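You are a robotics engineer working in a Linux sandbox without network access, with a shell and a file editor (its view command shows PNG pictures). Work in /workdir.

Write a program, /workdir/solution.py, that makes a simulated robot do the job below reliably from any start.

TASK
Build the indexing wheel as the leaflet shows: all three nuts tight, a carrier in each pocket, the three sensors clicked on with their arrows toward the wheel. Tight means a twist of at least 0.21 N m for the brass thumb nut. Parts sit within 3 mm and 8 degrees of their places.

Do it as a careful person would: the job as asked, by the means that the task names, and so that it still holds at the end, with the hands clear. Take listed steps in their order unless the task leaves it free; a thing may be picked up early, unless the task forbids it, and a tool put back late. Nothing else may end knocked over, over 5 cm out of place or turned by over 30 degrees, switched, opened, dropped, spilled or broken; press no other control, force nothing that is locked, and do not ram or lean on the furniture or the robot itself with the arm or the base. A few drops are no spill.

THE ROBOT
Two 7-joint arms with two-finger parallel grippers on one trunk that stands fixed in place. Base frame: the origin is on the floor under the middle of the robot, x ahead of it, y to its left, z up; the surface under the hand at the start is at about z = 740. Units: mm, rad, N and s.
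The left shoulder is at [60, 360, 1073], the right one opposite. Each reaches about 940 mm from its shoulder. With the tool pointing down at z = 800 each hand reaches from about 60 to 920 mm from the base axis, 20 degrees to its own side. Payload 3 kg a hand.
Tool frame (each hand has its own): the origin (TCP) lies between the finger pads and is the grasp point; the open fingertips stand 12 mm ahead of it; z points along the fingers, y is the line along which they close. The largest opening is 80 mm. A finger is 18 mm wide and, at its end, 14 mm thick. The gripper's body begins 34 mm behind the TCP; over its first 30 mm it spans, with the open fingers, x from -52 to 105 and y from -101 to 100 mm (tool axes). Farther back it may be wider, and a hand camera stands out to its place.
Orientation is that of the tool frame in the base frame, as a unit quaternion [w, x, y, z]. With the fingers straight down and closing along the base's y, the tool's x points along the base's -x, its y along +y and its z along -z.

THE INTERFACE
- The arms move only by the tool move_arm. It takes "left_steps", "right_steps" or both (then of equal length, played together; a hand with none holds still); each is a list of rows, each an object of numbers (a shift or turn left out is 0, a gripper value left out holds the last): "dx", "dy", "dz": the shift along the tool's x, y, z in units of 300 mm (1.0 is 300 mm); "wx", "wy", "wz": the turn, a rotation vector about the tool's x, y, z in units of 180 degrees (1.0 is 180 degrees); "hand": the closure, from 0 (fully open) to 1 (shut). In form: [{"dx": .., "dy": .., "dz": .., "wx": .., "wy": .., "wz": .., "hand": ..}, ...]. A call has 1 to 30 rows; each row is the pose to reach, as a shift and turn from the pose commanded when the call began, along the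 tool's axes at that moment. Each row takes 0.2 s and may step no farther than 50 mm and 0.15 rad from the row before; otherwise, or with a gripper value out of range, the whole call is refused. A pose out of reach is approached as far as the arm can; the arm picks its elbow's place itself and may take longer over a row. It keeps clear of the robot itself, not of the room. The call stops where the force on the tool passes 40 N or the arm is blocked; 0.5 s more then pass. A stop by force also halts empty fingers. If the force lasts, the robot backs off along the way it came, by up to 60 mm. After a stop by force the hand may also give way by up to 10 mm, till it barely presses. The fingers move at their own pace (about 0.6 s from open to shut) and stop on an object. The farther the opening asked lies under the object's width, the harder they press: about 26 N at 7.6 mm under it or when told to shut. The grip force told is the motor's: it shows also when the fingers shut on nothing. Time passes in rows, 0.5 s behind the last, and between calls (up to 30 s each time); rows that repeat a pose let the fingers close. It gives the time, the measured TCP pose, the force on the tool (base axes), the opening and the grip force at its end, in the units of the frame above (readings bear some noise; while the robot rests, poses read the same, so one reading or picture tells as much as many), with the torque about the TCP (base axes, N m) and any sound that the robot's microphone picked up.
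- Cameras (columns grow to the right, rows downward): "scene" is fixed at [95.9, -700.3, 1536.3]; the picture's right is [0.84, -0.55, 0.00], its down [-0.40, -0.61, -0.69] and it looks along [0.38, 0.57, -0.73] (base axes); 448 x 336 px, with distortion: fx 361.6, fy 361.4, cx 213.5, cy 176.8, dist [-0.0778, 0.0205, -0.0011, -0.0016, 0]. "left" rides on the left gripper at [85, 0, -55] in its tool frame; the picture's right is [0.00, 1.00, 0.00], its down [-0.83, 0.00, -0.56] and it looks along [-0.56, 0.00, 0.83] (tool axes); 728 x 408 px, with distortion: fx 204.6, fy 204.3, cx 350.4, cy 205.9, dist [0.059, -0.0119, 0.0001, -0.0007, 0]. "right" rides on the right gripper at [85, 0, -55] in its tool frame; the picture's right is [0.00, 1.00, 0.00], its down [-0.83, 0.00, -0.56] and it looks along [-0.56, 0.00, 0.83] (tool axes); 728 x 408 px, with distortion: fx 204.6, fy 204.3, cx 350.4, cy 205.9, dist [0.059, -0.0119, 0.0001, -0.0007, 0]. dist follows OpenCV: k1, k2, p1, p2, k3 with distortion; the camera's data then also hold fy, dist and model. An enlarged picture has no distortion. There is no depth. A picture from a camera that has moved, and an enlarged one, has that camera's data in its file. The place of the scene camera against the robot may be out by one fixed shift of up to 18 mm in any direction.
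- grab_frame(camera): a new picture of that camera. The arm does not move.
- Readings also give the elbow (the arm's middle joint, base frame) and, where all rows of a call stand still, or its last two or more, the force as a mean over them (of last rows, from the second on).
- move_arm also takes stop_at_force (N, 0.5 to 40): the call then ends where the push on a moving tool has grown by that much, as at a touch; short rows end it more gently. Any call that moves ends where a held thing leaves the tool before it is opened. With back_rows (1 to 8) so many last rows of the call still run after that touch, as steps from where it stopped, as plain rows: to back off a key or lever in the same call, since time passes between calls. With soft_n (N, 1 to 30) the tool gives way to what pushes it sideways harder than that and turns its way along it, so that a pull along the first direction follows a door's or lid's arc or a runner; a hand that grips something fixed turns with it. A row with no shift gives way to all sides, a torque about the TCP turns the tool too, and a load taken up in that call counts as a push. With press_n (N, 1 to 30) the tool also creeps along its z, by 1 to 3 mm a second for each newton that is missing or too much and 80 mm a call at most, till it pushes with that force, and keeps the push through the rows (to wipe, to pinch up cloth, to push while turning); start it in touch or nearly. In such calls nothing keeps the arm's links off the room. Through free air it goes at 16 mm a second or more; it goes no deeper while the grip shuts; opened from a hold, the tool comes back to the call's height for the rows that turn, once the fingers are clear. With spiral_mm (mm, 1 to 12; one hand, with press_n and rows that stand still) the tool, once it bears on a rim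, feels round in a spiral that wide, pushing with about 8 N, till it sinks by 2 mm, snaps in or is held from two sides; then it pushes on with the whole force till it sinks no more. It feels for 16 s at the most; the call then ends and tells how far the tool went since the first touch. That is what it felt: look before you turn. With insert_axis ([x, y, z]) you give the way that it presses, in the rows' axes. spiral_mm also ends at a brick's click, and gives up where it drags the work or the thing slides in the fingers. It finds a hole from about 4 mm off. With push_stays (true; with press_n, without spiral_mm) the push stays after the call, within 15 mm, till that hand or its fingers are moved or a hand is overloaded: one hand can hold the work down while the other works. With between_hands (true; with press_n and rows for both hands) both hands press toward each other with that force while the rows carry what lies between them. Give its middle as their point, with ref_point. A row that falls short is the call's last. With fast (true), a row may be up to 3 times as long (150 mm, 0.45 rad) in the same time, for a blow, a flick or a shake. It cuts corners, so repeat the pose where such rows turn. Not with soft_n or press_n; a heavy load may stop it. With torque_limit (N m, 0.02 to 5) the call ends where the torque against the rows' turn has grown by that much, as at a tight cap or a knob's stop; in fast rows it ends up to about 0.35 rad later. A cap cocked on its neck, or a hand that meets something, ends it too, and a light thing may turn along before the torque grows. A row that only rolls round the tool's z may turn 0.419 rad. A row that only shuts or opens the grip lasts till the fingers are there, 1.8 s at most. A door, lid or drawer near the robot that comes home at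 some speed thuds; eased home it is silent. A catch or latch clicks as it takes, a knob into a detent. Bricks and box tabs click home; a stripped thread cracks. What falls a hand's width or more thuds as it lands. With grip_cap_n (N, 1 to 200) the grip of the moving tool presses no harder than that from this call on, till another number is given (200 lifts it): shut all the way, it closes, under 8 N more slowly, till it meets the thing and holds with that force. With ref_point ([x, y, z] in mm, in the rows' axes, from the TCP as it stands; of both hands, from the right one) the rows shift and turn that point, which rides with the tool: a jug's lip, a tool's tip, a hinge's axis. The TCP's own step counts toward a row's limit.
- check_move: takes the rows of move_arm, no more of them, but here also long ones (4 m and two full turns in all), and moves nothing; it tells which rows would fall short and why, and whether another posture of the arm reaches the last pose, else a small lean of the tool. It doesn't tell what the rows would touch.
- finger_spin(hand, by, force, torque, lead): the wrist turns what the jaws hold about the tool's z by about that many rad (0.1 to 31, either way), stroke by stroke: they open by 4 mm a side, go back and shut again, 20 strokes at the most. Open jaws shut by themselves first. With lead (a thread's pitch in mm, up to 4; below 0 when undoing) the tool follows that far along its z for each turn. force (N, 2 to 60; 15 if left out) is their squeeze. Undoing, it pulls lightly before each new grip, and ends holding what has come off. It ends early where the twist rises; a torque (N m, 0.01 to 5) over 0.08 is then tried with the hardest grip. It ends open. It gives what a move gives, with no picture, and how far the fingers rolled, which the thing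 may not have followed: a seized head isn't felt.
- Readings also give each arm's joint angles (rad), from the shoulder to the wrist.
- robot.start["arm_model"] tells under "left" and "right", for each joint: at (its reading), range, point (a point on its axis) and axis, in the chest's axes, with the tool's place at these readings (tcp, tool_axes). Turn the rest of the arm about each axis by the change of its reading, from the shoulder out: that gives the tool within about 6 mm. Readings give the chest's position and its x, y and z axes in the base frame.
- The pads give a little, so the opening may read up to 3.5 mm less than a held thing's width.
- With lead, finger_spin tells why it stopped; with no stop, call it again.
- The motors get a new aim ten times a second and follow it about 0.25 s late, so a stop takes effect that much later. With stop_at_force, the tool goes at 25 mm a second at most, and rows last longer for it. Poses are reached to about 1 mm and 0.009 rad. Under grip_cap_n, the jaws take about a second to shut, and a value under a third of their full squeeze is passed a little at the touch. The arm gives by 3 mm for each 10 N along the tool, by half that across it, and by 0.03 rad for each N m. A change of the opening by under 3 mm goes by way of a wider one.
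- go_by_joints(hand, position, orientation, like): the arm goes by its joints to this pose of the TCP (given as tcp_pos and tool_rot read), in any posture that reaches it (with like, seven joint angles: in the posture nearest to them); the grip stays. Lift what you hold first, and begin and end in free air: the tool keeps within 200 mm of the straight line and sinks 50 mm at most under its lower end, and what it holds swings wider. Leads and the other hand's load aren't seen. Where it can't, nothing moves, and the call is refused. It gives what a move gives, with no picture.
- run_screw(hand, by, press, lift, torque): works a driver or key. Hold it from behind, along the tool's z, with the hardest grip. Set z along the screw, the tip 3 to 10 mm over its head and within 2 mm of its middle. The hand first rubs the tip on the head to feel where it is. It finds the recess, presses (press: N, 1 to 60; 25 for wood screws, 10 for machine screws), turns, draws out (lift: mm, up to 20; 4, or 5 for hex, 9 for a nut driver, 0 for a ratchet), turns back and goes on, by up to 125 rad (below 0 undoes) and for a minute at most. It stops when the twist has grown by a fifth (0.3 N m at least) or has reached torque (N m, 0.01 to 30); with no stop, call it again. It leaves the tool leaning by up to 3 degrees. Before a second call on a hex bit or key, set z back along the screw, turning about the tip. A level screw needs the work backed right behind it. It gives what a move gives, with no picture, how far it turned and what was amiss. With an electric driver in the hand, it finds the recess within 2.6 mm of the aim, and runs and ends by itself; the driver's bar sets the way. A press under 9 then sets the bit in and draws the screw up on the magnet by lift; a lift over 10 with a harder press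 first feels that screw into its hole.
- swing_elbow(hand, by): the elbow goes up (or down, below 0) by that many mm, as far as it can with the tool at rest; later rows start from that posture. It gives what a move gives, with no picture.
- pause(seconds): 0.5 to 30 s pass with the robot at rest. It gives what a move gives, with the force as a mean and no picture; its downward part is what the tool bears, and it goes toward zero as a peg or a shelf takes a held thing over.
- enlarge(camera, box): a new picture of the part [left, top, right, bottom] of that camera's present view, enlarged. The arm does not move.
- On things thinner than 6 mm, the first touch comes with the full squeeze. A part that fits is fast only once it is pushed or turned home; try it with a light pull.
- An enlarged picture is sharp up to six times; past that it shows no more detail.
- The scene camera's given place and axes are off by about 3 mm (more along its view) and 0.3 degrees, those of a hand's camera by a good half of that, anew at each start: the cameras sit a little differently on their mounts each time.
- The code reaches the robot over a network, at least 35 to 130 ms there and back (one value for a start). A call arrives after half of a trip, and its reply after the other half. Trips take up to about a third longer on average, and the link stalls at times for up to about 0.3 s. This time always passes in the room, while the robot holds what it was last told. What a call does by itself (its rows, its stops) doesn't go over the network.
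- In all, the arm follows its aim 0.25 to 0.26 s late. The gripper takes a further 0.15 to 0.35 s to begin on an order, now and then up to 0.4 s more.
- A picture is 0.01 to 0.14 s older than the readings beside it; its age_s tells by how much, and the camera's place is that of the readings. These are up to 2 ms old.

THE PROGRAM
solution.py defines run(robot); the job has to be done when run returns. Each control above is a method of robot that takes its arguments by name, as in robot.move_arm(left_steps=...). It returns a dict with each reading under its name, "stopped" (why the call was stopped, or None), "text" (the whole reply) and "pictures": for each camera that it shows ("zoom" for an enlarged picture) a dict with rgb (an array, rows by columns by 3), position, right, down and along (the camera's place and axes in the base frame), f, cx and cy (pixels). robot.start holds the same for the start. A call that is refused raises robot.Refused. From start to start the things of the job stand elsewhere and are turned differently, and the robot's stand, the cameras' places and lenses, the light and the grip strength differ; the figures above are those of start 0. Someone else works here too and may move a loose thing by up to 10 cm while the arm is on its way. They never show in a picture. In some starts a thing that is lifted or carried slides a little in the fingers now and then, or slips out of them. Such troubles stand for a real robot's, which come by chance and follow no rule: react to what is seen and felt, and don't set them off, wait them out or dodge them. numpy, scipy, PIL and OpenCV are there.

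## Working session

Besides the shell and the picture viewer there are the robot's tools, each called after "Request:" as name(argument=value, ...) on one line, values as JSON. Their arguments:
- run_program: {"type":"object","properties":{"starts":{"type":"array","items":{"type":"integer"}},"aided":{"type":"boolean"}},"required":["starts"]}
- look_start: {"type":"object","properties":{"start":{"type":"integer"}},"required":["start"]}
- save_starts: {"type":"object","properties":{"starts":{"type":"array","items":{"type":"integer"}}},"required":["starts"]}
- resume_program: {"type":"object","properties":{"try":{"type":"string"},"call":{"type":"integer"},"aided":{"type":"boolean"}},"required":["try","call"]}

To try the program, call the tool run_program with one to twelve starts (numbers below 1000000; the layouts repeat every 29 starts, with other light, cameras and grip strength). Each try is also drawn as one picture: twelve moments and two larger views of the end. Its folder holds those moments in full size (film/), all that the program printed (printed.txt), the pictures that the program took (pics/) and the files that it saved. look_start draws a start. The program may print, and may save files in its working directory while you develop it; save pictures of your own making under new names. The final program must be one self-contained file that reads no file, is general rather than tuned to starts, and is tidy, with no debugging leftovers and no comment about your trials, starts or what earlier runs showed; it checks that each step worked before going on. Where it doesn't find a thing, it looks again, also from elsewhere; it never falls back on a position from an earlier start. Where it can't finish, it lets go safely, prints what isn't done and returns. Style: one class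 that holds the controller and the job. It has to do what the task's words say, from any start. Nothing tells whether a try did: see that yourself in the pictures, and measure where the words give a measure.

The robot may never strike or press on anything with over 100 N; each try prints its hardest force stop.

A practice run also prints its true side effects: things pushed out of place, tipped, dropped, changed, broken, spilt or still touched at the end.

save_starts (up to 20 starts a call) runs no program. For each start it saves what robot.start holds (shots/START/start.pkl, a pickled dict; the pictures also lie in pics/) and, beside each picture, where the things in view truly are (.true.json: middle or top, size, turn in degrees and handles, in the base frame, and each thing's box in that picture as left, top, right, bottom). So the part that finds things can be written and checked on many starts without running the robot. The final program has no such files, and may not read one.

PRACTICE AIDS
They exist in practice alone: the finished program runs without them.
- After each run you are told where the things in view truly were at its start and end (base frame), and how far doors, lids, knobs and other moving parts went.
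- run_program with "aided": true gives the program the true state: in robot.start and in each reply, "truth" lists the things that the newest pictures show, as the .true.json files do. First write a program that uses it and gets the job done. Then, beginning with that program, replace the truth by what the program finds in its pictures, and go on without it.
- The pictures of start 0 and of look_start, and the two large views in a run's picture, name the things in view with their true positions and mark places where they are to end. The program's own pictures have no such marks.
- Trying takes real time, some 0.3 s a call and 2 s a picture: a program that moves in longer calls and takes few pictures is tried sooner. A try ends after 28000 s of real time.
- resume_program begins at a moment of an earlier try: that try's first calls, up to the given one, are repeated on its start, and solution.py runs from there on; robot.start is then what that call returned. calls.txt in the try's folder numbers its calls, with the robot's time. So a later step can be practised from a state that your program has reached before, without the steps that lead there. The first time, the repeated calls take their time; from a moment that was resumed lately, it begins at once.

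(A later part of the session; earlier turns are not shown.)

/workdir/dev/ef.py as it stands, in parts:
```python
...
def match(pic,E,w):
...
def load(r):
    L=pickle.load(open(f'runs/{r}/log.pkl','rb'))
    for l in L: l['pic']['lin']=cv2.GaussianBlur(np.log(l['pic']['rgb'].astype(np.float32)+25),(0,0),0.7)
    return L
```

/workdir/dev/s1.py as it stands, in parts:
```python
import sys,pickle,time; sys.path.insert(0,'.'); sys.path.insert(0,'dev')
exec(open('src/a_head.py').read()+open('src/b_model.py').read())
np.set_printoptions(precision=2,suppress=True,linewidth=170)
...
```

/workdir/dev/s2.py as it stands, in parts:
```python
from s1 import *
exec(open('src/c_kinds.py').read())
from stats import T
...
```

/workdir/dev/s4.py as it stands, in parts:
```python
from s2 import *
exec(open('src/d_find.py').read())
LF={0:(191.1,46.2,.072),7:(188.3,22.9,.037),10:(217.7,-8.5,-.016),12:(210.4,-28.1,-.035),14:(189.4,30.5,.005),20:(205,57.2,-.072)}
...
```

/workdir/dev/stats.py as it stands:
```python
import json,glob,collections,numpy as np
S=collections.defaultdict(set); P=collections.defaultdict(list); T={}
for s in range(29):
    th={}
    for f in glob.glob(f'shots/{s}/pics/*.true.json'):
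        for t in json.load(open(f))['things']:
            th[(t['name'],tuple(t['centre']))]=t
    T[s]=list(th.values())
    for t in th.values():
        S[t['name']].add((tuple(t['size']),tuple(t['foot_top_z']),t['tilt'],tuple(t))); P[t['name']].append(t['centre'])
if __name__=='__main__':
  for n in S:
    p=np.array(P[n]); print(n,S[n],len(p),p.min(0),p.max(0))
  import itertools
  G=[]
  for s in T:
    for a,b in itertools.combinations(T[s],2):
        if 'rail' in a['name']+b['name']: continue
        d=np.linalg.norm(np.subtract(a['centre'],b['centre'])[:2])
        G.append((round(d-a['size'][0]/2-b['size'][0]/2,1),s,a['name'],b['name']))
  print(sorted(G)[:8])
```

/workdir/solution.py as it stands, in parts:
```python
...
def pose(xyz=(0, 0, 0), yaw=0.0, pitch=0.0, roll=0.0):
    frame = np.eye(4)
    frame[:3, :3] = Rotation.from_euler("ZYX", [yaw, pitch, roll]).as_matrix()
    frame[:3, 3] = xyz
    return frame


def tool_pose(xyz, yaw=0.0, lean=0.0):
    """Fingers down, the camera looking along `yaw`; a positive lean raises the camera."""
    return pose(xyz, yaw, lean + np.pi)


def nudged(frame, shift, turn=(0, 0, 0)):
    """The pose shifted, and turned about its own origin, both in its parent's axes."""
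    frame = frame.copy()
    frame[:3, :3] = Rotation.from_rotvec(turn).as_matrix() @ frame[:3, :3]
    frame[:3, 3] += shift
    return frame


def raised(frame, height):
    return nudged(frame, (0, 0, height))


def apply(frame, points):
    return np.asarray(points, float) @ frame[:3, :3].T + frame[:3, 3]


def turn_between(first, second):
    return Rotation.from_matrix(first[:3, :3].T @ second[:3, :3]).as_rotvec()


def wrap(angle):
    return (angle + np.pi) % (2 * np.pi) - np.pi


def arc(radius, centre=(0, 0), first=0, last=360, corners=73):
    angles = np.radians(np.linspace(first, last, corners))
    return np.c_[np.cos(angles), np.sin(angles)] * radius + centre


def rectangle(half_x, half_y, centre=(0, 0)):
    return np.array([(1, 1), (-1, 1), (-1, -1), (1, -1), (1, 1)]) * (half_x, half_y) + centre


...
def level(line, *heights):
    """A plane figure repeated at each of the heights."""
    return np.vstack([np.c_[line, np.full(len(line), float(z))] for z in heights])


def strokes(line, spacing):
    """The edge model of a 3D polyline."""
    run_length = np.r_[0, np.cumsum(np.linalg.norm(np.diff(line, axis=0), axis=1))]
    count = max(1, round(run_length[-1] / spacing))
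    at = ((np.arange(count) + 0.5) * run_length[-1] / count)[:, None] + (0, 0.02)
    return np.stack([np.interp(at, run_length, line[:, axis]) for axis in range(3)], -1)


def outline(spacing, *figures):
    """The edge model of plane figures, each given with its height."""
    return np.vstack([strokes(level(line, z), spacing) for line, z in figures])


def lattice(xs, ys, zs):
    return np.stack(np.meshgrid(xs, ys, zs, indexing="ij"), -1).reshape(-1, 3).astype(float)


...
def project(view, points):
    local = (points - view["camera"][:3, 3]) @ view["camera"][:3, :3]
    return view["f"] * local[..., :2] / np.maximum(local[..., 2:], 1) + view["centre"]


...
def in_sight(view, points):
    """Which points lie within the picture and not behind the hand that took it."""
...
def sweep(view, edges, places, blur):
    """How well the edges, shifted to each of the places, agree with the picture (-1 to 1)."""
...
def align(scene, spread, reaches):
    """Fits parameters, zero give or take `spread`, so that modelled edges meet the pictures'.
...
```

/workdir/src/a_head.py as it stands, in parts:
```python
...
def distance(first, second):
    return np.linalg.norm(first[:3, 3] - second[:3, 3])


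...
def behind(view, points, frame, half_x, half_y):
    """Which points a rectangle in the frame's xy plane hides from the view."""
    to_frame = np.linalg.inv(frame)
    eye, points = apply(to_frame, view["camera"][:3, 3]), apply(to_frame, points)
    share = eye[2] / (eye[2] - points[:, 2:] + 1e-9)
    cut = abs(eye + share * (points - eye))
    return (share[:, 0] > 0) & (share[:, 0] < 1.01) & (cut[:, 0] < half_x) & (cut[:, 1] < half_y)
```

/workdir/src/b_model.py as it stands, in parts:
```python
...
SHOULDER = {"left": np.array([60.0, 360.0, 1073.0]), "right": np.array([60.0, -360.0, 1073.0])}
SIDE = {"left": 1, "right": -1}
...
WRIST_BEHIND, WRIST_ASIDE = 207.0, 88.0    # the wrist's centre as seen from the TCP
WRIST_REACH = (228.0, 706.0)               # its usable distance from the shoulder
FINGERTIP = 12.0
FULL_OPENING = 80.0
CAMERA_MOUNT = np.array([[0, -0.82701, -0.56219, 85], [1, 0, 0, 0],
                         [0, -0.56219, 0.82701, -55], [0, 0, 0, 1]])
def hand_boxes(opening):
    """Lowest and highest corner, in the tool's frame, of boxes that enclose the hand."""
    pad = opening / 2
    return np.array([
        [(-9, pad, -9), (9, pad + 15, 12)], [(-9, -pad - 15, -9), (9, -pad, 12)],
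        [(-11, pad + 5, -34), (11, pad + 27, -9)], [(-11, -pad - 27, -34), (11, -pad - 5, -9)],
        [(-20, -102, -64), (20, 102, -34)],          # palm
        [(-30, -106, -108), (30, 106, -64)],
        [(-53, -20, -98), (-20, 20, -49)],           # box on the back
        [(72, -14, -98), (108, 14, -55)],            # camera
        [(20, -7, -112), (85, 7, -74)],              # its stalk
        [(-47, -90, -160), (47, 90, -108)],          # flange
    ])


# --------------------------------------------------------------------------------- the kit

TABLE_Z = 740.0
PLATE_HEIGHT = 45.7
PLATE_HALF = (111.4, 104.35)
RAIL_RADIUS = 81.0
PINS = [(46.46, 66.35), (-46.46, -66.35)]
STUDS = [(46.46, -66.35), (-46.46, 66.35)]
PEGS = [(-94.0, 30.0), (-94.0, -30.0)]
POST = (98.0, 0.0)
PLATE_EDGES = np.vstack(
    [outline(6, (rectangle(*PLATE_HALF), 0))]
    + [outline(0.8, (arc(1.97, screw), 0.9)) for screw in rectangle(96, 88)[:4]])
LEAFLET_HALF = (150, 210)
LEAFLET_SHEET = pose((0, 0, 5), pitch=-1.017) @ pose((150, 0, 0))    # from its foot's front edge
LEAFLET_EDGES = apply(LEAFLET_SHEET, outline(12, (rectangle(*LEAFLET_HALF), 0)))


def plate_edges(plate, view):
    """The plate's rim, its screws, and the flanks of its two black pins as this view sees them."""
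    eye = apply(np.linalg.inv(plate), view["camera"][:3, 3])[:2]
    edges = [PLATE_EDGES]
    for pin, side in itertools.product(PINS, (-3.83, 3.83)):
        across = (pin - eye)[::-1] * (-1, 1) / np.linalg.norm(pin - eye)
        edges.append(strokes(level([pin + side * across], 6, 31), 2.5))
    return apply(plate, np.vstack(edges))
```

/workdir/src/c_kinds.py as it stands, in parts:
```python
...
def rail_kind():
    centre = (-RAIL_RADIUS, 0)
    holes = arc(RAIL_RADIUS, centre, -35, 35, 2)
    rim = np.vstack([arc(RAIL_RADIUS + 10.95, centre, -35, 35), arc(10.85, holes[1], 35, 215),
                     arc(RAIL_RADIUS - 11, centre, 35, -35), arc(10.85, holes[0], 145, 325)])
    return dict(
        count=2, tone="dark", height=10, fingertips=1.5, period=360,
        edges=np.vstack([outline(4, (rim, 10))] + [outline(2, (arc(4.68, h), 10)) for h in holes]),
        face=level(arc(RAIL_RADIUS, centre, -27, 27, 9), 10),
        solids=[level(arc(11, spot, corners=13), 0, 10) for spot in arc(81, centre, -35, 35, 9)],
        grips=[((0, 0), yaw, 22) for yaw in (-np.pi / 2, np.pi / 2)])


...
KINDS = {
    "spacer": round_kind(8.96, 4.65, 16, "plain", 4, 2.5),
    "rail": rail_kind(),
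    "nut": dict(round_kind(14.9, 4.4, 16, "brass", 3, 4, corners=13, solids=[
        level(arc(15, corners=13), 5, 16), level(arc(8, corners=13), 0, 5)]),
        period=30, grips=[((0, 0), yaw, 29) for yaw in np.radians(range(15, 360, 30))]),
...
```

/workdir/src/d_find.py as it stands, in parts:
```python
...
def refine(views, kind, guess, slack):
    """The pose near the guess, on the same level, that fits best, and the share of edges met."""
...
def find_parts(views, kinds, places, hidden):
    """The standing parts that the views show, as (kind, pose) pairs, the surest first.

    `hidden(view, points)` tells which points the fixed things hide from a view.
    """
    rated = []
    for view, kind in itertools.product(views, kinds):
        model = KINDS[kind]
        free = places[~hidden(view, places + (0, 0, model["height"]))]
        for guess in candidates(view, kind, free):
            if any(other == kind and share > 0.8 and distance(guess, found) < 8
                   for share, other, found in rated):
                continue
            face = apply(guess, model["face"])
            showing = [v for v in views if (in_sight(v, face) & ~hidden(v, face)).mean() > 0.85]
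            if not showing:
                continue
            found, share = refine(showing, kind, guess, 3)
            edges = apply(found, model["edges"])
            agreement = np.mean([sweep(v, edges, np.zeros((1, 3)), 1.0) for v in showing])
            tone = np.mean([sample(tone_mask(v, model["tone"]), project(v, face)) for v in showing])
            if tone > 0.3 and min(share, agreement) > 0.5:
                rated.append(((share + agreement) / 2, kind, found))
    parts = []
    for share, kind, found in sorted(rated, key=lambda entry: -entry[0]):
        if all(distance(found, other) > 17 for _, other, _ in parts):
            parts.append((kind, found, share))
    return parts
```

```bash
cd /workdir; python3 - <<'E'
s=open('src/b_model.py').read()
s=s.replace("""        [(-47, -90, -160), (47, 90, -108)],          # flange
    ])
""","""        [(-47, -90, -160), (47, 90, -108)],          # flange
        [(-52, -52, -290), (52, 52, -160)],          # wrist
    ])


def heading(tool):
    return np.arctan2(-tool[0, 1], tool[1, 1])


def azimuth(hand, tool):
    x, y = tool[:2, 3] - SHOULDER[hand][:2]
    return np.arctan2(y, x)


def wrist_roll(hand, tool):
    \"\"\"How far the arm's last joint stands from the middle of its range.\"\"\"
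    return wrap(SIDE[hand] * (heading(tool) - azimuth(hand, tool)) + np.pi / 4)


def overreach(hand, tool):
    \"\"\"By how much the wrist would be too far from the shoulder (above 0) or too near (below).\"\"\"
    axis = tool[:3, 2]
    flange = tool[:3, 3] - WRIST_BEHIND * axis - SHOULDER[hand]
    inward = -flange * (1, 1, 0)
    inward -= axis * (axis @ inward)
    reach = np.linalg.norm(flange + WRIST_ASIDE * inward / np.linalg.norm(inward))
    return reach - np.clip(reach, *WRIST_REACH)


def eased(hand, tool):
    \"\"\"The pose, tilted about the TCP just as far as the arm needs to reach it.\"\"\"
    hinge = pose(yaw=azimuth(hand, tool))[:3, 1]
    for _ in range(45):
        excess = overreach(hand, tool)
        if not excess:
            break
        tool = nudged(tool, (0, 0, 0), -0.01 * np.sign(excess) * hinge)
    return tool


def between(hand, start, end, step):
    \"\"\"Poses from after `start` up to `end`, a row apart, turning the way that the wrist can.\"\"\"
    turn = (azimuth(hand, end) - azimuth(hand, start)
            + SIDE[hand] * (wrist_roll(hand, end) - wrist_roll(hand, start)))
    tilt = turn_between(nudged(start, (0, 0, 0), (0, 0, turn)), end)
    rows = 1 + int(max(distance(start, end) / step, np.linalg.norm([turn, *tilt]) / 0.125))
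    shift = end[:3, 3] - start[:3, 3]
    return [nudged(start @ nudged(np.eye(4), (0, 0, 0), share * tilt), share * shift,
                   (0, 0, share * turn)) for share in np.arange(1, rows + 1) / rows]


def clearances(tool, opening, points):
    \"\"\"The distance from each box of the hand to the nearest of the points.\"\"\"
    local = apply(np.linalg.inv(tool), points)
    boxes = hand_boxes(opening)[:, :, None]
    outside = np.maximum(np.maximum(boxes[:, 0] - local, local - boxes[:, 1]), 0)
    return np.sqrt((outside ** 2).sum(2).min(1))
""")
s=s.replace("pitch=-1.017","pitch=-np.pi / 3")
s=s.replace("POST = (98.0, 0.0)\n","POST = (98.0, 0.0)\nPOCKETS = [(48, 0), (0, 48), (0, -48), (-48, 0)]\nPIN_TOP, STUD_TOP, SHAFT_TOP, PEG_TOP, POST_TOP = 35.0, 40.5, 66.7, 11.5, 55.0\n")
s+='''

def fixtures(plate, leaflet, sides):
    """Points on the plate, on the leaflet's stand and on walls over the table's two sides."""
    posts = ([(arc(4, spot, corners=9), PIN_TOP) for spot in PINS]
             + [(arc(4, spot, corners=9), STUD_TOP) for spot in STUDS]
             + [(arc(4, spot, corners=9), PEG_TOP) for spot in PEGS]
             + [(arc(4, corners=9), SHAFT_TOP), (rectangle(7, 7), 40),
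                (rectangle(8, 10, POST), 45), (rectangle(3, 6, POST), POST_TOP)])
    on_plate = [level(figure, *np.arange(top, 0, -10)) for figure, top in posts]
    on_plate.append(outline(8, *[(rectangle(*PLATE_HALF), z) for z in (0, -20, -40)])[:, 0])
    sheet = apply(LEAFLET_SHEET, lattice(np.arange(-150, 151, 10), np.arange(-210, 211, 15), [0]))
    flanks = lattice(np.arange(0, 191, 10), (-210, 210), np.arange(5, 266, 20))
    flanks = flanks[flanks[:, 2] <= 5 + np.sqrt(3) * flanks[:, 0]]
    walls = lattice(np.arange(100, 1000, 15), sides, TABLE_Z + np.arange(0, 320, 20))
    return np.vstack([apply(plate, np.vstack(on_plate)),
                      apply(leaflet, np.vstack([sheet, flanks])), walls])


# The leaflet's steps: the kind of part, its place on the plate, the top of what it goes over.
STEPS = (
    [("spacer", pose((*spot, 0)), PIN_TOP) for spot in PINS]
    + [("spacer", pose((*spot, 0)), STUD_TOP) for spot in STUDS]
    + [("rail", pose((0, side * RAIL_RADIUS, 16), side * np.pi / 2), STUD_TOP) for side in (1, -1)]
    + [("nut", pose((*spot, 26)), STUD_TOP) for spot in STUDS]
    + [(kind, pose((0, 0, z)), SHAFT_TOP) for kind, z in
       (("ring", 0), ("wheel", 10), ("wheel", 27), ("collar", 44), ("nut", 52))]
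    + [("carrier", pose((*spot, 0)), 32.0) for spot in POCKETS]
    + [("sensor", pose((*spot, 0)), PEG_TOP) for spot in PEGS]
    + [("scanner", pose((*POST, 45), np.pi), POST_TOP)])
'''
open('src/b_model.py','w').write(s)
s=open('src/d_find.py').read()
s=s.replace("if tone > 0.3 and min(share, agreement) > 0.5:","if tone > 0.3 and min(share, agreement) > 0.5 and share + agreement > 1.26:")
s=s.replace("""        if all(distance(found, other) > 17 for _, other, _ in parts):
            parts.append((kind, found, share))""","""        if all(distance(found, other) > 17 for _, other in parts):
            parts.append((kind, found))""")
open('src/d_find.py','w').write(s)
E
cat > src/e_builder.py <<'E'


# ---------------------------------------------------------------- the controller and the job

class Builder:
    def __init__(self, robot):
        self.robot = robot
        self.reading = dict(robot.start)
        self.mount = dict.fromkeys(SIDE, CAMERA_MOUNT)
        self.plate = {}          # its pose as each hand measures it
        self.leaflet = None
        self.sides = None        # y of the table's right and left edge
        self.fixed = None        # points on everything that stands fast
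        self.loose = []          # (kind, pose) of the parts on the table
        self.fitted = []         # (kind, pose) of the parts on the plate
        self.working = None      # the hand that isn't parked

    # ------------------------------------------------------------------------------ moving

    def call(self, control, **arguments):
        reply = getattr(self.robot, control)(**arguments)
        self.reading.update(reply)
        self.record(control, arguments, reply)  #dev
        return reply

    def tool(self, hand):
        w, x, y, z = self.reading[f"{hand}_tool_rot"]
        turn = Rotation.from_quat([x, y, z, w]).as_rotvec()
        return nudged(np.eye(4), self.reading[f"{hand}_tcp_pos"], turn)

    def width(self, hand):
        return self.reading[f"{hand}_width"]

    def play(self, hand, poses, opening=None, **options):
        """Takes the tool through the poses; tells whether it got there without being stopped."""
        for first in range(0, len(poses), 22):
            start, rows = self.tool(hand), []
            for target in poses[first:first + 22]:
                row = np.r_[apply(np.linalg.inv(start), target[:3, 3]) / 300,
                            turn_between(start, target) / np.pi]
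                rows.append(dict(zip(("dx", "dy", "dz", "wx", "wy", "wz"), row.tolist())))
            if opening is not None:
                rows[0]["hand"] = float(np.clip(1 - opening / FULL_OPENING, 0, 1))
            if self.call("move_arm", **{f"{hand}_steps": rows}, **options)["stopped"]:
                return False
        return True

    def move(self, hand, *corners, step=45, **options):
        """Moves along straight lines."""
        poses, start = [], self.tool(hand)
        for corner in corners:
            if corner is corners[-1] or not np.allclose(start, corner, atol=0.01):
                poses += [eased(hand, target) for target in between(hand, start, corner, step)]
                start = corner
        rows = []
        for before, target in zip([self.tool(hand)] + poses, poses):
            sharp = np.linalg.norm(turn_between(before, target)) > 0.145
            rows += between(hand, before, target, step) if sharp else [target]
        return self.play(hand, rows, **options)

    def travel(self, hand, target, hang=FINGERTIP, **options):
        """Goes up, across and down, and turns only where the hand has room all round."""
        start = self.tool(hand)
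        height = max(start[2, 3], target[2, 3], self.plate[hand][2, 3] + 88 + hang)
        over = [raised(end, height - end[2, 3]) for end in (start, target)]
        clear = [end.copy() for end in over]
        for end in clear:
            end[0, 3] = min(end[0, 3], self.leaflet[0, 3] - 70 + max(0, height - 890) / 2)
            end[1, 3] = np.clip(end[1, 3], self.sides[0] + 160, self.sides[1] - 160)
        return self.move(hand, over[0], *clear, over[1], target, **options)

    def settle(self, hand, target):
        """Takes out what is left between the tool and the target."""
        for _ in range(3):
            tool = self.tool(hand)
            if distance(tool, target) < 0.2 and np.linalg.norm(turn_between(tool, target)) < 0.003:
                break
            if not self.play(hand, between(hand, tool, target, 10) + [target] * 2):
                return False
        return True

    def grip(self, hand, opening):
        """Opens or shuts the fingers with the tool at rest, and gives the width that results."""
        self.play(hand, [self.tool(hand)], opening)
        return self.width(hand)

    def park(self, hand):
        tool = self.tool(hand)
        self.move(hand, raised(tool, max(0, 1040 - tool[2, 3])),
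                  tool_pose((520, SIDE[hand] * 350, 1220)))

    def use(self, hand):
        if self.working not in (None, hand):
            self.park(self.working)
        self.working = hand

    # ----------------------------------------------------------------------------- looking

    def look(self, hand, box):
        self.call("pause", seconds=0.5)
        picture = self.call("enlarge", camera=hand, box=[int(side) for side in box])["pictures"]["zoom"]
        tool = self.tool(hand)
        view = dict(camera=tool @ self.mount[hand], tool=tool, opening=self.width(hand),
                    f=picture["f"], centre=np.array([picture["cx"], picture["cy"]]),
                    log=cv2.GaussianBlur(np.log(picture["rgb"] + np.float32(25)), (0, 0), 0.7))
        self.record_view(hand, view)  #dev
        return view

    def look_at(self, hand, points, margin):
        """An enlarged view of the points, with a margin in mm around them."""
        lens = self.robot.start["pictures"][hand]
        camera = self.tool(hand) @ self.mount[hand]
        pixels = project(dict(camera=camera, f=lens["f"], centre=(lens["cx"], lens["cy"])), points)
        margin *= lens["f"] / np.linalg.norm(points.mean(0) - camera[:3, 3])
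        full = np.array(lens["rgb"].shape[1::-1])
        size = full * np.clip(((np.ptp(pixels, axis=0) + 2 * margin) / full).max(), 1 / 6, 1)
        corner = np.clip((pixels.min(0) + pixels.max(0) - size) / 2, 0, full - size)
        return self.look(hand, [*corner, *(corner + size)])

    def hidden(self, view, points):
        return (behind(view, points, self.plate["right"], *PLATE_HALF)
                | behind(view, points, self.leaflet @ LEAFLET_SHEET, *LEAFLET_HALF))

    def find_plate(self):
        """The plate's rough pose, and the wide view that shows it."""
        rim = outline(16, (rectangle(*PLATE_HALF), 0))
        places = lattice(np.arange(330, 750, 3), np.arange(-180, 180, 3), [TABLE_Z + PLATE_HEIGHT])
        for x, y in ((430, 0), (560, -40), (480, 80)):
            self.move("right", tool_pose((x, y, 1060), 0, 0.15))
            view = self.look("right", (0, 0, 728, 408))
            yaws = np.arange(-7, 8) * 0.035
            scores = np.array([sweep(view, apply(pose(yaw=yaw), rim), places, 1.2) for yaw in yaws])
            turn, place = np.unravel_index(scores.argmax(), scores.shape)
            self.note("plate", scores.max(), places[place])  #dev
            if scores.max() > 0.55:
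                return pose(places[place], yaws[turn]), view
        raise RuntimeError("the plate is nowhere to be seen")

    def calibrate(self, hand, plate):
        """Measures the plate's pose and the seat of the hand's camera from views all round."""
        views = []
        for yaw, lean, aside in ((0, 0.5, -70), (0, 0, 70), (1.57, 0, 0), (2.9, 0, 0),
                                 (2.9, 0.5, 0), (1.57, 0.45, 0)):
            yaw *= -SIDE[hand]
            spot = (35, SIDE[hand] * aside, 150) if lean else (15, SIDE[hand] * aside, 165)
            self.move(hand, tool_pose(apply(pose(plate[:3, 3], yaw), spot), yaw, lean))
            views.append(self.look_at(hand, apply(plate, PLATE_EDGES[:, 0]), 8))

        def fitted(x):
            return nudged(plate, x[:3], (0, 0, x[3])), nudged(CAMERA_MOUNT, x[4:7], x[7:])

        def scene(x):
            place, mount = fitted(x)
            seats = [dict(view, camera=view["tool"] @ mount) for view in views]
            return [(view, plate_edges(place, view)) for view in seats]

        x, share = align(scene, [5, 5, 5, 0.03] + [3] * 3 + [0.006] * 3, (14, 10, 7, 5, 3, 2, 2))
        self.note("cal", hand, fitted(x)[0][:3, 3], x[3] * 1000, x[4:7], x[7:] * 1000, share)  #dev
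        if share < 0.5:
            raise RuntimeError("the plate doesn't look as the leaflet shows it")
        self.plate[hand], self.mount[hand] = fitted(x)

    def scan(self, hand):
        """Views from above of this hand's half of the table."""
        self.use(hand)
        lanes = {"right": ((-140, 0), (-90, -250), (60, -270), (220, -290), (330, -310)),
                 "left": ((190, 0), (290, 290), (160, 270), (10, 240), (-130, 180))}[hand]
        views = []
        for lane in lanes:
            ray = self.plate[hand][:2, 3] + lane - SHOULDER[hand][:2]
            ray *= np.clip(np.linalg.norm(ray), 250, 700) / np.linalg.norm(ray)
            tool = self.tool(hand)
            self.move(hand, raised(tool, max(0, 1015 - tool[2, 3])),
                      tool_pose((*(SHOULDER[hand][:2] + ray), 1025), 0, 0.3), opening=FULL_OPENING)
            views.append(self.look(hand, (130, 10, 570, 256)))
        return views

    def find_surroundings(self, views):
        """Finds the leaflet behind the plate and the two sides of the table."""
        def agreement(edges, places):
            seen = [in_sight(view, edges[:, 0] + places.mean(0)) for view in views]
            return sum((sweep(view, edges[part], places, 1.5) * part.sum()
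                        for view, part in zip(views, seen) if part.sum() > 5), np.zeros(len(places)))

        x, y = self.plate["right"][:2, 3]
        places = lattice(x + np.arange(150, 300, 3), y + np.arange(-90, 90, 3), [TABLE_Z])
        yaws = np.arange(-10, 11) * 0.02
        scores = np.array([agreement(apply(pose(yaw=yaw), LEAFLET_EDGES[::2]), places)
                           for yaw in yaws])
        turn, place = np.unravel_index(scores.argmax(), scores.shape)
        self.leaflet = pose(places[place], yaws[turn])
        line = strokes(level([(-200, 0), (400, 0)], 0), 10)
        self.sides = []
        for side in (-1, 1):
            places = lattice([x], side * np.arange(440, 720, 2), [TABLE_Z])
            scores = agreement(line, places)
            self.sides.append(places[scores.argmax() if scores.max() > 20 else -1, 1] + 10 * side)
        self.fixed = fixtures(self.plate["right"], self.leaflet, self.sides)
        self.note("around", self.leaflet[:2, 3] - (x, y), yaws[turn], self.sides)  #dev

    def take_stock(self, views):
        """Renews the list of loose parts wherever these views show the table."""
        x = self.plate["right"][0, 3]
        places = lattice(x + np.arange(-250, 400, 1.5), np.arange(*self.sides, 1.5), [TABLE_Z])
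        kinds = dict.fromkeys(kind for kind, _, _ in STEPS[len(self.fitted):])
        found = find_parts(views, kinds, places, self.hidden)
        for kind, place in self.loose:
            face = apply(place, KINDS[kind]["face"])
            shown = any((in_sight(view, face) & ~self.hidden(view, face)).all() for view in views)
            if not shown and all(distance(place, other) > 17 for _, other in found):
                found.append((kind, place))
        self.loose = found
        self.note("stock", len(found), [(k, p[:2, 3].round().tolist()) for k, p in found])  #dev

    def survey(self):
        self.park("left")
        self.use("right")
        plate, view = self.find_plate()
        views = []
        for hand in ("right", "left"):
            self.use(hand)
            self.calibrate(hand, plate)
            views += self.scan(hand)
        self.find_surroundings(views + [view])
        self.take_stock(views)

    def look_around(self, hand, spot):
        """Takes stock of the table around a spot."""
        self.travel(hand, tool_pose((max(spot[0], 300), np.clip(spot[1], -380, 360), 960), 0, 0.3),
                    opening=FULL_OPENING)
        self.take_stock([self.look_at(hand, level(arc(140, spot[:2], corners=9), TABLE_Z), 10)])

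    # ---------------------------------------------------------------------------- planning

    def obstacles(self, near, without=None):
        points = [self.fixed] + [apply(place, np.vstack(KINDS[kind]["solids"]))
                                 for kind, place in self.loose + self.fitted if place is not without]
        points = np.vstack(points)
        reach = np.linalg.norm(points[:, :2] - near[:2, 3], axis=1)
        return points[reach < max(210, reach.min() + 1)]

    def effort(self, hand, tool, opening, obstacles):
        """How awkward a pose is for the arm and how near it comes to things; inf if it won't do."""
        roll = abs(wrist_roll(hand, tool))
        if roll > 2.6 or overreach(hand, tool) or overreach(hand, raised(tool, 12)):
            return np.inf
        gaps = clearances(tool, opening, obstacles)
        if gaps.min() < 1.2:
            return np.inf
        radius = np.linalg.norm(tool[:2, 3] - SHOULDER[hand][:2])
        return (np.maximum(0, 1 - gaps / 15) ** 2).sum() * 6 + 0.1 * roll ** 2 + radius / 250

    def plan(self, kind, part, goals, leans):
        """The easiest (effort, hand, grip, width, goal) that takes the part to one of the goals."""
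        model = KINDS[kind]
        at_part, at_goal = self.obstacles(part, part), self.obstacles(goals[0], part)
        picks = []
        for hand, (spot, yaw, width), lean in itertools.product(SIDE, model["grips"], leans):
            height = model["fingertips"] + FINGERTIP * np.cos(lean) + 9 * np.sin(abs(lean))
            grip = tool_pose((*spot, height), yaw, lean)
            effort = self.effort(hand, part @ grip, width + 12, at_part) + 4 * abs(lean)
            picks.append((effort + 0.4 * (hand != self.working), hand, grip, width))
        best = (np.inf,)
        for effort, hand, grip, width in sorted(picks, key=lambda pick: pick[0]):
            if effort + 1.5 >= best[0]:
                break
            for goal in goals:
                turn = abs(wrist_roll(hand, goal @ grip) - wrist_roll(hand, part @ grip))
                total = effort + self.effort(hand, goal @ grip, width + 5, at_goal) + 0.1 * turn
                if total < best[0]:
                    best = (total, hand, grip, width, goal)
        return best

    def goals(self, kind, place, entry):
        """The poses, alike to the eye, in which the part may be let go over its place."""
        model = KINDS[kind]
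        drop = max(0, entry + 2.5 - PALM - model["fingertips"] - place[2, 3])
        yaws = np.radians(np.arange(0, 360, model["period"] or 15))
        return [self.plate["right"] @ place @ pose((0, 0, drop), yaw) for yaw in yaws]

    def free_spots(self, part):
        """Poses at the roomiest spot of the table on the part's side of the plate."""
        x, y = self.plate["right"][:2, 3]
        side = np.sign(part[1, 3] - y)
        spots = lattice(np.arange(420, x + 90, 15), y + side * np.arange(170, 380, 15), [TABLE_Z])
        room = [np.linalg.norm(self.obstacles(pose(spot), part)[:, :2] - spot[:2], axis=1).min()
                for spot in spots]
        return [pose(spots[np.argmax(room)], yaw) for yaw in np.radians(range(0, 360, 15))]

    # ---------------------------------------------------------------------------- handling

    def pick(self, hand, kind, part, grip, width):
        """Grips the part where it now stands. Gives its pose in the tool's frame, or None."""
        model = KINDS[kind]
        self.use(hand)
        self.travel(hand, raised(part @ grip, 55), opening=width + 12)
        view = self.look_at(hand, apply(part, model["edges"][:, 0]), 14)
        found, share = refine([view], kind, part, 3)
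        self.note("pick", kind, hand, part[:2, 3], found[:2, 3] - part[:2, 3], share)  #dev
        if share < 0.6 or distance(found, part) > 8:
            return None
        target = found @ grip
        self.move(hand, raised(target, model["height"] - model["fingertips"] + 6), step=20)
        reached = self.move(hand, raised(target, 1), step=4, stop_at_force=6)
        if reached:
            self.settle(hand, target)
            tool = self.tool(hand)
            held = self.grip(hand, 0)
            self.note("grip", held, width, tool[:3, 3] - target[:3, 3])  #dev
            if width - 7 < held < width + 2:
                self.loose = [entry for entry in self.loose if entry[1] is not part]
                hold = np.linalg.inv(tool) @ found
                hold[1, 3] = 0
                return hold
            self.grip(hand, width + 12)
        return None

    def measure_hold(self, hand, kind, hold):
        """The part's pose in the tool's frame as the camera now sees it, or None."""
        edges = KINDS[kind]["edges"]
        view = self.look_at(hand, apply(self.tool(hand) @ hold, edges[:, 0]), 8)
        scale = view["f"] / 100
        spin = 0.02 if KINDS[kind]["period"] else 1e-6
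        x, share = align(lambda x: [(view, apply(view["tool"] @ nudged(hold, x[:3], x[3:]), edges))],
                         (1, 0.3, 1, 0.01, 0.03, spin), np.geomspace(2 * scale, 1.5 + scale / 6, 6))
        self.note("hold", x[:3], x[3:] * 1000, share, keep=(kind, hold))  #dev
        return nudged(hold, x[:3], x[3:]) if share > 0.5 else None

    def lower(self, hand, target, clear):
        """Feels down to the target from `clear` mm over it; gives how far short it stopped."""
        self.settle(hand, raised(target, clear + 2))
        self.note("above", self.tool(hand)[:3, 3] - raised(target, clear + 2)[:3, 3])  #dev
        if self.move(hand, raised(target, max(clear - 8, 0)), step=1.5, stop_at_force=4):
            self.move(hand, raised(target, -0.8), step=3, stop_at_force=5)
        short = self.tool(hand)[2, 3] - target[2, 3]
        self.note("lower", self.tool(hand)[:3, 3] - target[:3, 3], self.reading[f"{hand}_contact_force"], self.reading["stopped"])  #dev
        return short

    def release(self, hand):
        self.grip(hand, self.width(hand) + 9)

    def withdraw(self, hand):
        tool = self.tool(hand)
        self.move(hand, raised(tool, max(45, self.plate[hand][2, 3] + 100 - tool[2, 3])), step=20)

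    def inspect(self, hand, kind, place):
        view = self.look_at(hand, apply(place, KINDS[kind]["edges"][:, 0]), 12)
        found, share = refine([view], kind, place, 2)
        self.note("inspect", found[:2, 3] - place[:2, 3], turn_between(place, found)[2], share, keep=(kind, place))  #dev
        return share > 0.5 and distance(found, place) < 2.5

    def tighten(self, hand):
        for _ in range(6):
            reply = self.call("finger_spin", hand=hand, by=31, force=15, torque=0.3, lead=1.25)
            self.note("spin", self.tool(hand)[2, 3] - self.plate[hand][2, 3], reply["stopped"], remarks(reply))  #dev
            if "twist" in reply["text"]:
                return

    def relay(self, kind, part):
        """Sets a part that can't be gripped upright down where there is room."""
        plan = self.plan(kind, part, self.free_spots(part), np.arange(-3, 4) * 0.15)
        if plan[0] == np.inf:
            raise RuntimeError(f"no hand can get at the {kind}")
        _, hand, grip, width, goal = plan
        self.note("relay", kind, hand, plan[0], goal[:2, 3], np.arccos(-grip[2, 2]))  #dev
        hold = self.pick(hand, kind, part, grip, width)
        if hold is not None:
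            target = goal @ np.linalg.inv(hold)
            if self.travel(hand, raised(target, 12), hang=grip[2, 3]):
                self.lower(hand, target, 6)
            self.release(hand)
        self.look_around(hand, self.tool(hand)[:3, 3])

    def fit(self, kind, place, entry):
        """One attempt at a step of the leaflet; tells whether it worked."""
        parts = [part for other, part in self.loose if other == kind]
        if not parts:
            self.take_stock(self.scan("right") + self.scan("left"))
            return False
        goals = self.goals(kind, place, entry)
        plan, part = min(((self.plan(kind, part, goals, [0]), part) for part in parts),
                         key=lambda option: option[0][0])
        if plan[0] == np.inf:
            self.relay(kind, part)
            return False
        _, hand, grip, width, goal = plan
        goal = self.plate[hand] @ np.linalg.inv(self.plate["right"]) @ goal
        self.note("plan", kind, hand, plan[0], heading(part @ grip), heading(goal @ grip))  #dev
        hold = self.pick(hand, kind, part, grip, width)
        if hold is None:
            self.look_around(hand, part[:3, 3])
            return False
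        clear = self.plate[hand][2, 3] + entry - goal[2, 3]
        if not self.travel(hand, raised(goal @ grip, clear + 14), hang=grip[2, 3]):
            self.note("LOST", self.reading["stopped"], self.tool(hand)[:3, 3])  #dev
            self.look_around(hand, self.tool(hand)[:3, 3])
            return False
        seen = self.measure_hold(hand, kind, hold)
        target = goal @ np.linalg.inv(hold)
        short = self.lower(hand, target, clear)
        if kind == "nut":
            self.tighten(hand)
        elif kind in ("sensor", "scanner"):
            self.move(hand, raised(target, -6), step=1, stop_at_force=25)
            self.note("press", self.tool(hand)[:3, 3] - target[:3, 3], self.reading[f"{hand}_contact_force"], remarks(self.reading))  #dev
        elif short > 1.5:
            self.play(hand, [self.tool(hand)] * 2, press_n=8, spiral_mm=3)
            self.note("SPIRAL", self.tool(hand)[:3, 3] - target[:3, 3], self.reading[f"{hand}_contact_force"], remarks(self.reading))  #dev
        if kind != "nut":
            self.release(hand)
        self.withdraw(hand)
        seat = raised(goal, (self.plate[hand] @ place)[2, 3] - goal[2, 3])
        self.inspect(hand, kind, seat)
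        self.fitted.append((kind, seat))
        return True

    def build(self):
        if self.fixed is None:  #dev
            self.survey()  #dev
        for kind, place, entry in STEPS[len(self.fitted):]:
            self.snapshot()  #dev
            if not any(self.fit(kind, place, entry) for _ in range(6)):
                raise RuntimeError(f"the {kind} would not go on")
        self.park(self.working)


def run(robot):
    Builder(robot).build()
E
cat > dev/tail.py <<'E'


import pickle, time, traceback, base64, copy
np.set_printoptions(precision=2, suppress=True, linewidth=200)
LOG = dict(calls=[], views=[], notes=[], snaps={}, keep=[])
STATE_KEYS = None
def remarks(reply):
    return " | ".join(l for l in reply["text"].split("\n") if l and not re.match(r"(t|left_|right_|chest )[a-z_ ]*:", l))
def _record(self, control, arguments, reply):
    LOG["calls"].append((control, {k: (len(v) if k.endswith("steps") else v) for k, v in arguments.items()},
                         {k: v for k, v in reply.items() if k not in ("pictures", "text")}, remarks(reply)))
    r = remarks(reply)
    if control == "move_arm" and ("reach" in r or "thud" in r or (reply["stopped"] and "stop_at_force" not in arguments)):
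        self.note("REMARK", reply["stopped"], r[:300])
def _record_view(self, hand, view):
    LOG["views"].append(dict({k: v for k, v in view.items() if k != "log"}, hand=hand, call=len(LOG["calls"])))
def _note(self, *a, keep=None):
    s = " ".join(f"{x:.2f}" if isinstance(x, float) else str(x) for x in a)
    LOG["notes"].append(f"c{len(LOG['calls'])} v{len(LOG['views'])-1} t{self.reading['t']:.0f} #{len(self.fitted)} {s}")
    if keep is not None: LOG["keep"].append((a[0], len(LOG["views"]) - 1, keep))
def _snapshot(self):
    LOG["snaps"][len(self.fitted)] = (len(LOG["calls"]), copy.deepcopy({k: v for k, v in vars(self).items() if k not in ("robot",)}))
    if STOP_AT is not None and len(self.fitted) >= STOP_AT: raise KeyboardInterrupt
Builder.record, Builder.record_view, Builder.note, Builder.snapshot = _record, _record_view, _note, _snapshot
def run(robot):
    t = time.time()
    if RESUME:
        b = Builder.__new__(Builder); vars(b).update(pickle.loads(base64.b64decode(RESUME))); b.robot = robot
        b.reading.update(robot.start)
    else:
        b = Builder(robot)
    try:
        EXPERIMENT(b) if "EXPERIMENT" in globals() else b.build()
    except KeyboardInterrupt:
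        pass
    except BaseException:
        b.note("CRASH", traceback.format_exc()); print(traceback.format_exc()[-300:])
    for v in LOG["snaps"].values(): v[1]["reading"].pop("pictures", None)
    pickle.dump(LOG, open("log.pkl", "wb"))
    open("notes.txt", "w").write("\n".join(LOG["notes"]) + "\n")
    print("fitted", len(b.fitted), "sim", round(b.reading["t"]), "real", round(time.time() - t), [n.split()[3] + n.split()[4] for n in LOG["notes"] if n.split()[4].isupper()][:20])
E
cat > dev/build.py <<'E'
"""build.py [final] [stop=N] [resume=RUN:STEP] [exp=file]"""
import sys,glob,pickle,base64,re
opt=dict((a.split('=')+[1])[:2] for a in sys.argv[1:])
src=''.join(open(f).read() for f in sorted(glob.glob('/workdir/src/*.py')))
if 'final' in opt:
    src=''.join(l for l in src.splitlines(True) if not l.rstrip().endswith('#dev'))
    src=re.sub(r'#final ?','',src)
else:
    res=None
    if 'resume' in opt:
        r,k=opt['resume'].split(':'); c,st=pickle.load(open(f'/workdir/runs/{r}/log.pkl','rb'))['snaps'][int(k)]
        res=base64.b64encode(pickle.dumps(st)).decode(); print('resume at call',c)
    src+=f"\nSTOP_AT={opt.get('stop')}\nRESUME={res!r}\n"+open('/workdir/dev/tail.py').read()
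    if 'exp' in opt: src+=open(opt['exp']).read()
open(opt.get('out','/workdir/solution.py'),'w').write(src)
compile(src,'s','exec'); print(len(src.splitlines()),'lines')
E
python3 - <<'E'
s=open('/workdir/src/b_model.py').read()
s=s.replace("FINGERTIP = 12.0\n","FINGERTIP = 12.0                           # from the TCP to the fingertips\nPALM = 46.0                                # from the fingertips to the palm\n")
open('/workdir/src/b_model.py','w').write(s)
s=open('/workdir/src/e_builder.py').read()
s=s.replace("""        self.mount = dict.fromkeys(SIDE, CAMERA_MOUNT)
""","""        self.lens = {hand: dict(f=picture["f"], centre=(picture["cx"], picture["cy"]),
                                size=np.array(picture["rgb"].shape[1::-1]))
                     for hand, picture in robot.start["pictures"].items()}
        self.mount = dict.fromkeys(SIDE, CAMERA_MOUNT)
""")
s=s.replace("""        lens = self.robot.start["pictures"][hand]
""","""        lens = self.lens[hand]
""").replace("""project(dict(camera=camera, f=lens["f"], centre=(lens["cx"], lens["cy"])), points)""","project(dict(lens, camera=camera), points)").replace("""full = np.array(lens["rgb"].shape[1::-1])""",'full = lens["size"]')
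open('/workdir/src/e_builder.py','w').write(s)
E
python3 dev/build.py stop=7
```

```text
989 lines
```

```bash
cd /workdir; cat > dev/p1.py <<'E'
import sys,time,json,glob; sys.path.insert(0,'.'); sys.path.insert(0,'dev')
from solution import *
from stats import T
def kind_of(n): return [k for k in KINDS if k in n][0]
for s,px in {0:450,7:500,12:600,20:550}.items():
    b=Builder.__new__(Builder); P=pose((px,20,785.7)); b.plate=dict(left=P,right=P); b.leaflet=pose((px+195,20,740)); b.sides=[-666,545]
    b.fixed=fixtures(P,b.leaflet,b.sides); b.fitted=[]; b.working='left'
    b.loose=[(kind_of(t['name']),pose((*t['centre'][:2],740),np.radians(t['yaw'])*bool(KINDS[kind_of(t['name'])]['period']))) for t in T[s]]
    t0=time.time(); o=[]
    for kind,place,entry in STEPS:
        parts=[p for k,p in b.loose if k==kind] or [pose((px,-520,740),.3)]
        plan,part=min(((b.plan(kind,p,b.goals(kind,place,entry),[0]),p) for p in parts),key=lambda o:o[0][0])
        if plan[0]==np.inf:
            r=b.plan(kind,part,b.free_spots(part),np.arange(-3,4)*.15); o.append(f'{kind}:RELAY{r[0]:.1f}')
        else:
            _,h,g,w,G=plan
            o.append(f'{kind}:{h[0]}{plan[0]:.1f}/{heading(G@g):.1f}/{clearances(G@g,w+5,b.obstacles(G)).min():.0f}')
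        b.loose=[e for e in b.loose if e[1] is not part]; b.fitted.append((kind,P@place))
    print(s,round(time.time()-t0),' '.join(o))
E
python3 dev/p1.py
```

```text
0 7 spacer:l7.4/-0.0/7 spacer:r7.0/1.0/8 spacer:r9.9/1.3/8 spacer:r10.1/1.3/8 rail:RELAY5.6 rail:RELAY3.0 nut:l8.3/-1.3/4 nut:l9.0/-1.3/4 ring:r9.0/1.6/2 wheel:l8.8/-1.6/2 wheel:l6.4/-1.3/8 collar:l13.1/-1.6/2 nut:r9.6/1.8/5 carrier:r10.4/0.5/2 carrier:r10.4/2.1/2 carrier:r11.2/2.4/3 carrier:RELAY3.6 sensor:r6.7/-0.0/9 sensor:r6.5/-0.0/9 scanner:r5.0/3.1/17
7 12 spacer:l7.7/-0.0/7 spacer:r7.3/1.0/8 spacer:r8.9/1.3/8 spacer:r9.5/1.3/8 rail:RELAY9.3 rail:RELAY2.9 nut:l10.3/-1.3/4 nut:r10.5/1.8/4 ring:l8.2/-1.6/2 wheel:l9.1/-1.6/2 wheel:l6.8/-1.6/8 collar:l13.6/-1.0/2 nut:r9.9/1.3/5 carrier:r10.2/0.5/2 carrier:r10.2/2.1/2 carrier:r10.7/2.4/3 carrier:r11.2/0.8/3 sensor:r7.0/-0.0/9 sensor:r6.8/-0.0/9 scanner:r5.4/3.1/17
12 10 spacer:l8.1/-0.0/7 spacer:l8.2/-2.6/8 spacer:l10.9/-1.8/8 spacer:l13.4/-1.0/8 rail:RELAY5.5 rail:RELAY7.2 nut:l9.0/-1.3/4 nut:r9.5/1.8/4 ring:l9.5/-1.6/2 wheel:l10.0/-1.6/2 wheel:l7.8/-1.0/8 collar:l13.6/-1.3/2 nut:r10.6/1.3/5 carrier:r10.8/0.5/2 carrier:l10.7/-1.0/2 carrier:r11.2/2.4/3 carrier:r12.0/0.8/3 sensor:r7.6/-0.0/9 sensor:r7.5/-0.0/9 scanner:r6.2/3.1/17
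20 10 spacer:l7.3/-0.0/7 spacer:r7.7/1.0/8 spacer:r9.2/1.3/8 spacer:l11.6/-1.8/8 rail:RELAYinf rail:RELAY5.3 nut:r9.0/1.3/4 nut:l8.6/-1.3/4 ring:l8.5/-1.6/2 wheel:l9.6/-1.6/2 wheel:l7.4/-1.3/8 collar:l13.7/-1.3/2 nut:r10.3/1.3/5 carrier:r11.0/0.5/2 carrier:l11.2/-1.0/2 carrier:r11.9/2.4/3 carrier:r12.2/0.8/3 sensor:r7.3/-0.0/9 sensor:r7.1/-0.0/9 scanner:r5.8/3.1/17
```

```bash
cd /workdir; python3 - <<'E'
s=open('src/b_model.py').read()
i=s.index("# The leaflet's steps")
s=s[:i]+'''# The leaflet's steps: the kind of part, its place on the plate, the top of what it goes over, and
# how far it has to slide down by itself because the palm would otherwise meet the shaft.
STEPS = (
    [("spacer", pose((*spot, 0)), PIN_TOP, 0) for spot in PINS]
    + [("spacer", pose((*spot, 0)), STUD_TOP, 0) for spot in STUDS]
    + [("rail", pose((0, side * RAIL_RADIUS, 16), side * np.pi / 2), STUD_TOP, 4)
       for side in (1, -1)]
    + [("nut", pose((*spot, 26)), STUD_TOP, 0) for spot in STUDS]
    + [(kind, pose((0, 0, z)), SHAFT_TOP, slide) for kind, z, slide in
       (("ring", 0, 21), ("wheel", 10, 5), ("wheel", 27, 0), ("collar", 44, 0), ("nut", 52, 0))]
    + [("carrier", pose((*spot, 0)), 32.0, 0) for spot in POCKETS]
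    + [("sensor", pose((*spot, 0)), PEG_TOP, 0) for spot in PEGS]
    + [("scanner", pose((*POST, 45), np.pi), POST_TOP, 0)])
'''
open('src/b_model.py','w').write(s)
s=open('src/c_kinds.py').read()
s=s.replace('height=10, fingertips=1.5, period=360','height=10, fingertips=3, period=360')
open('src/c_kinds.py','w').write(s)
s=open('src/e_builder.py').read()
s=s.replace('''    def goals(self, kind, place, entry):
        """The poses, alike to the eye, in which the part may be let go over its place."""
        model = KINDS[kind]
        drop = max(0, entry + 2.5 - PALM - model["fingertips"] - place[2, 3])
        yaws = np.radians(np.arange(0, 360, model["period"] or 15))
        return [self.plate["right"] @ place @ pose((0, 0, drop), yaw) for yaw in yaws]
''','''    def goals(self, kind, place, slide):
        """The poses, alike to the eye, in which the part may be let go over its place."""
        yaws = np.radians(np.arange(0, 360, KINDS[kind]["period"] or 15))
        return [self.plate["right"] @ place @ pose((0, 0, slide), yaw) for yaw in yaws]
''')
s=s.replace("def fit(self, kind, place, entry):","def fit(self, kind, place, entry, slide):").replace("goals = self.goals(kind, place, entry)","goals = self.goals(kind, place, slide)")
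s=s.replace("for kind, place, entry in STEPS[len(self.fitted):]:","for step in STEPS[len(self.fitted):]:").replace("self.fit(kind, place, entry) for","self.fit(*step) for").replace('f"the {kind} would not go on"','f"the {step[0]} would not go on"')
s=s.replace("dict.fromkeys(kind for kind, _, _ in STEPS[len(self.fitted):])","dict.fromkeys(step[0] for step in STEPS[len(self.fitted):])")
open('src/e_builder.py','w').write(s)
s=open('dev/p1.py').read().replace("kind,place,entry in","kind,place,_,entry in")
open('dev/p1.py','w').write(s)
E
python3 dev/build.py stop=7; python3 dev/p1.py | cut -c1-200
```

```text
989 lines
0 8 spacer:l7.4/-0.0/7 spacer:r7.0/1.0/8 spacer:r9.9/1.3/8 spacer:r10.1/1.3/8 rail:l8.1/3.1/2 rail:r12.4/-3.1/2 nut:l8.3/-1.3/4 nut:l9.0/-1.3/4 ring:r9.1/1.6/2 wheel:l8.9/-1.6/2 wheel:l6.4/-1.3/8 coll
7 11 spacer:l7.7/-0.0/7 spacer:r7.3/1.0/8 spacer:r8.9/1.3/8 spacer:r9.5/1.3/8 rail:l8.2/3.1/2 rail:r12.8/-0.0/2 nut:l10.3/-1.3/4 nut:r10.5/1.8/4 ring:l8.4/-1.6/2 wheel:l9.2/-1.6/2 wheel:l6.8/-1.6/8 co
12 10 spacer:l8.1/-0.0/7 spacer:l8.2/-2.6/8 spacer:l10.9/-1.8/8 spacer:l13.4/-1.0/8 rail:l9.4/3.1/2 rail:l14.3/-3.1/2 nut:l9.0/-1.3/4 nut:r9.5/1.8/4 ring:l9.7/-1.6/2 wheel:l10.2/-1.6/2 wheel:l7.8/-1.0
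20 11 spacer:l7.3/-0.0/7 spacer:r7.7/1.0/8 spacer:r9.2/1.3/8 spacer:l11.6/-1.8/8 rail:l13.4/3.1/2 rail:RELAYinf nut:r9.0/1.3/4 nut:l8.6/-1.3/4 ring:l8.6/-1.6/2 wheel:l9.7/-1.6/2 wheel:l7.4/-1.3/8 coll
```

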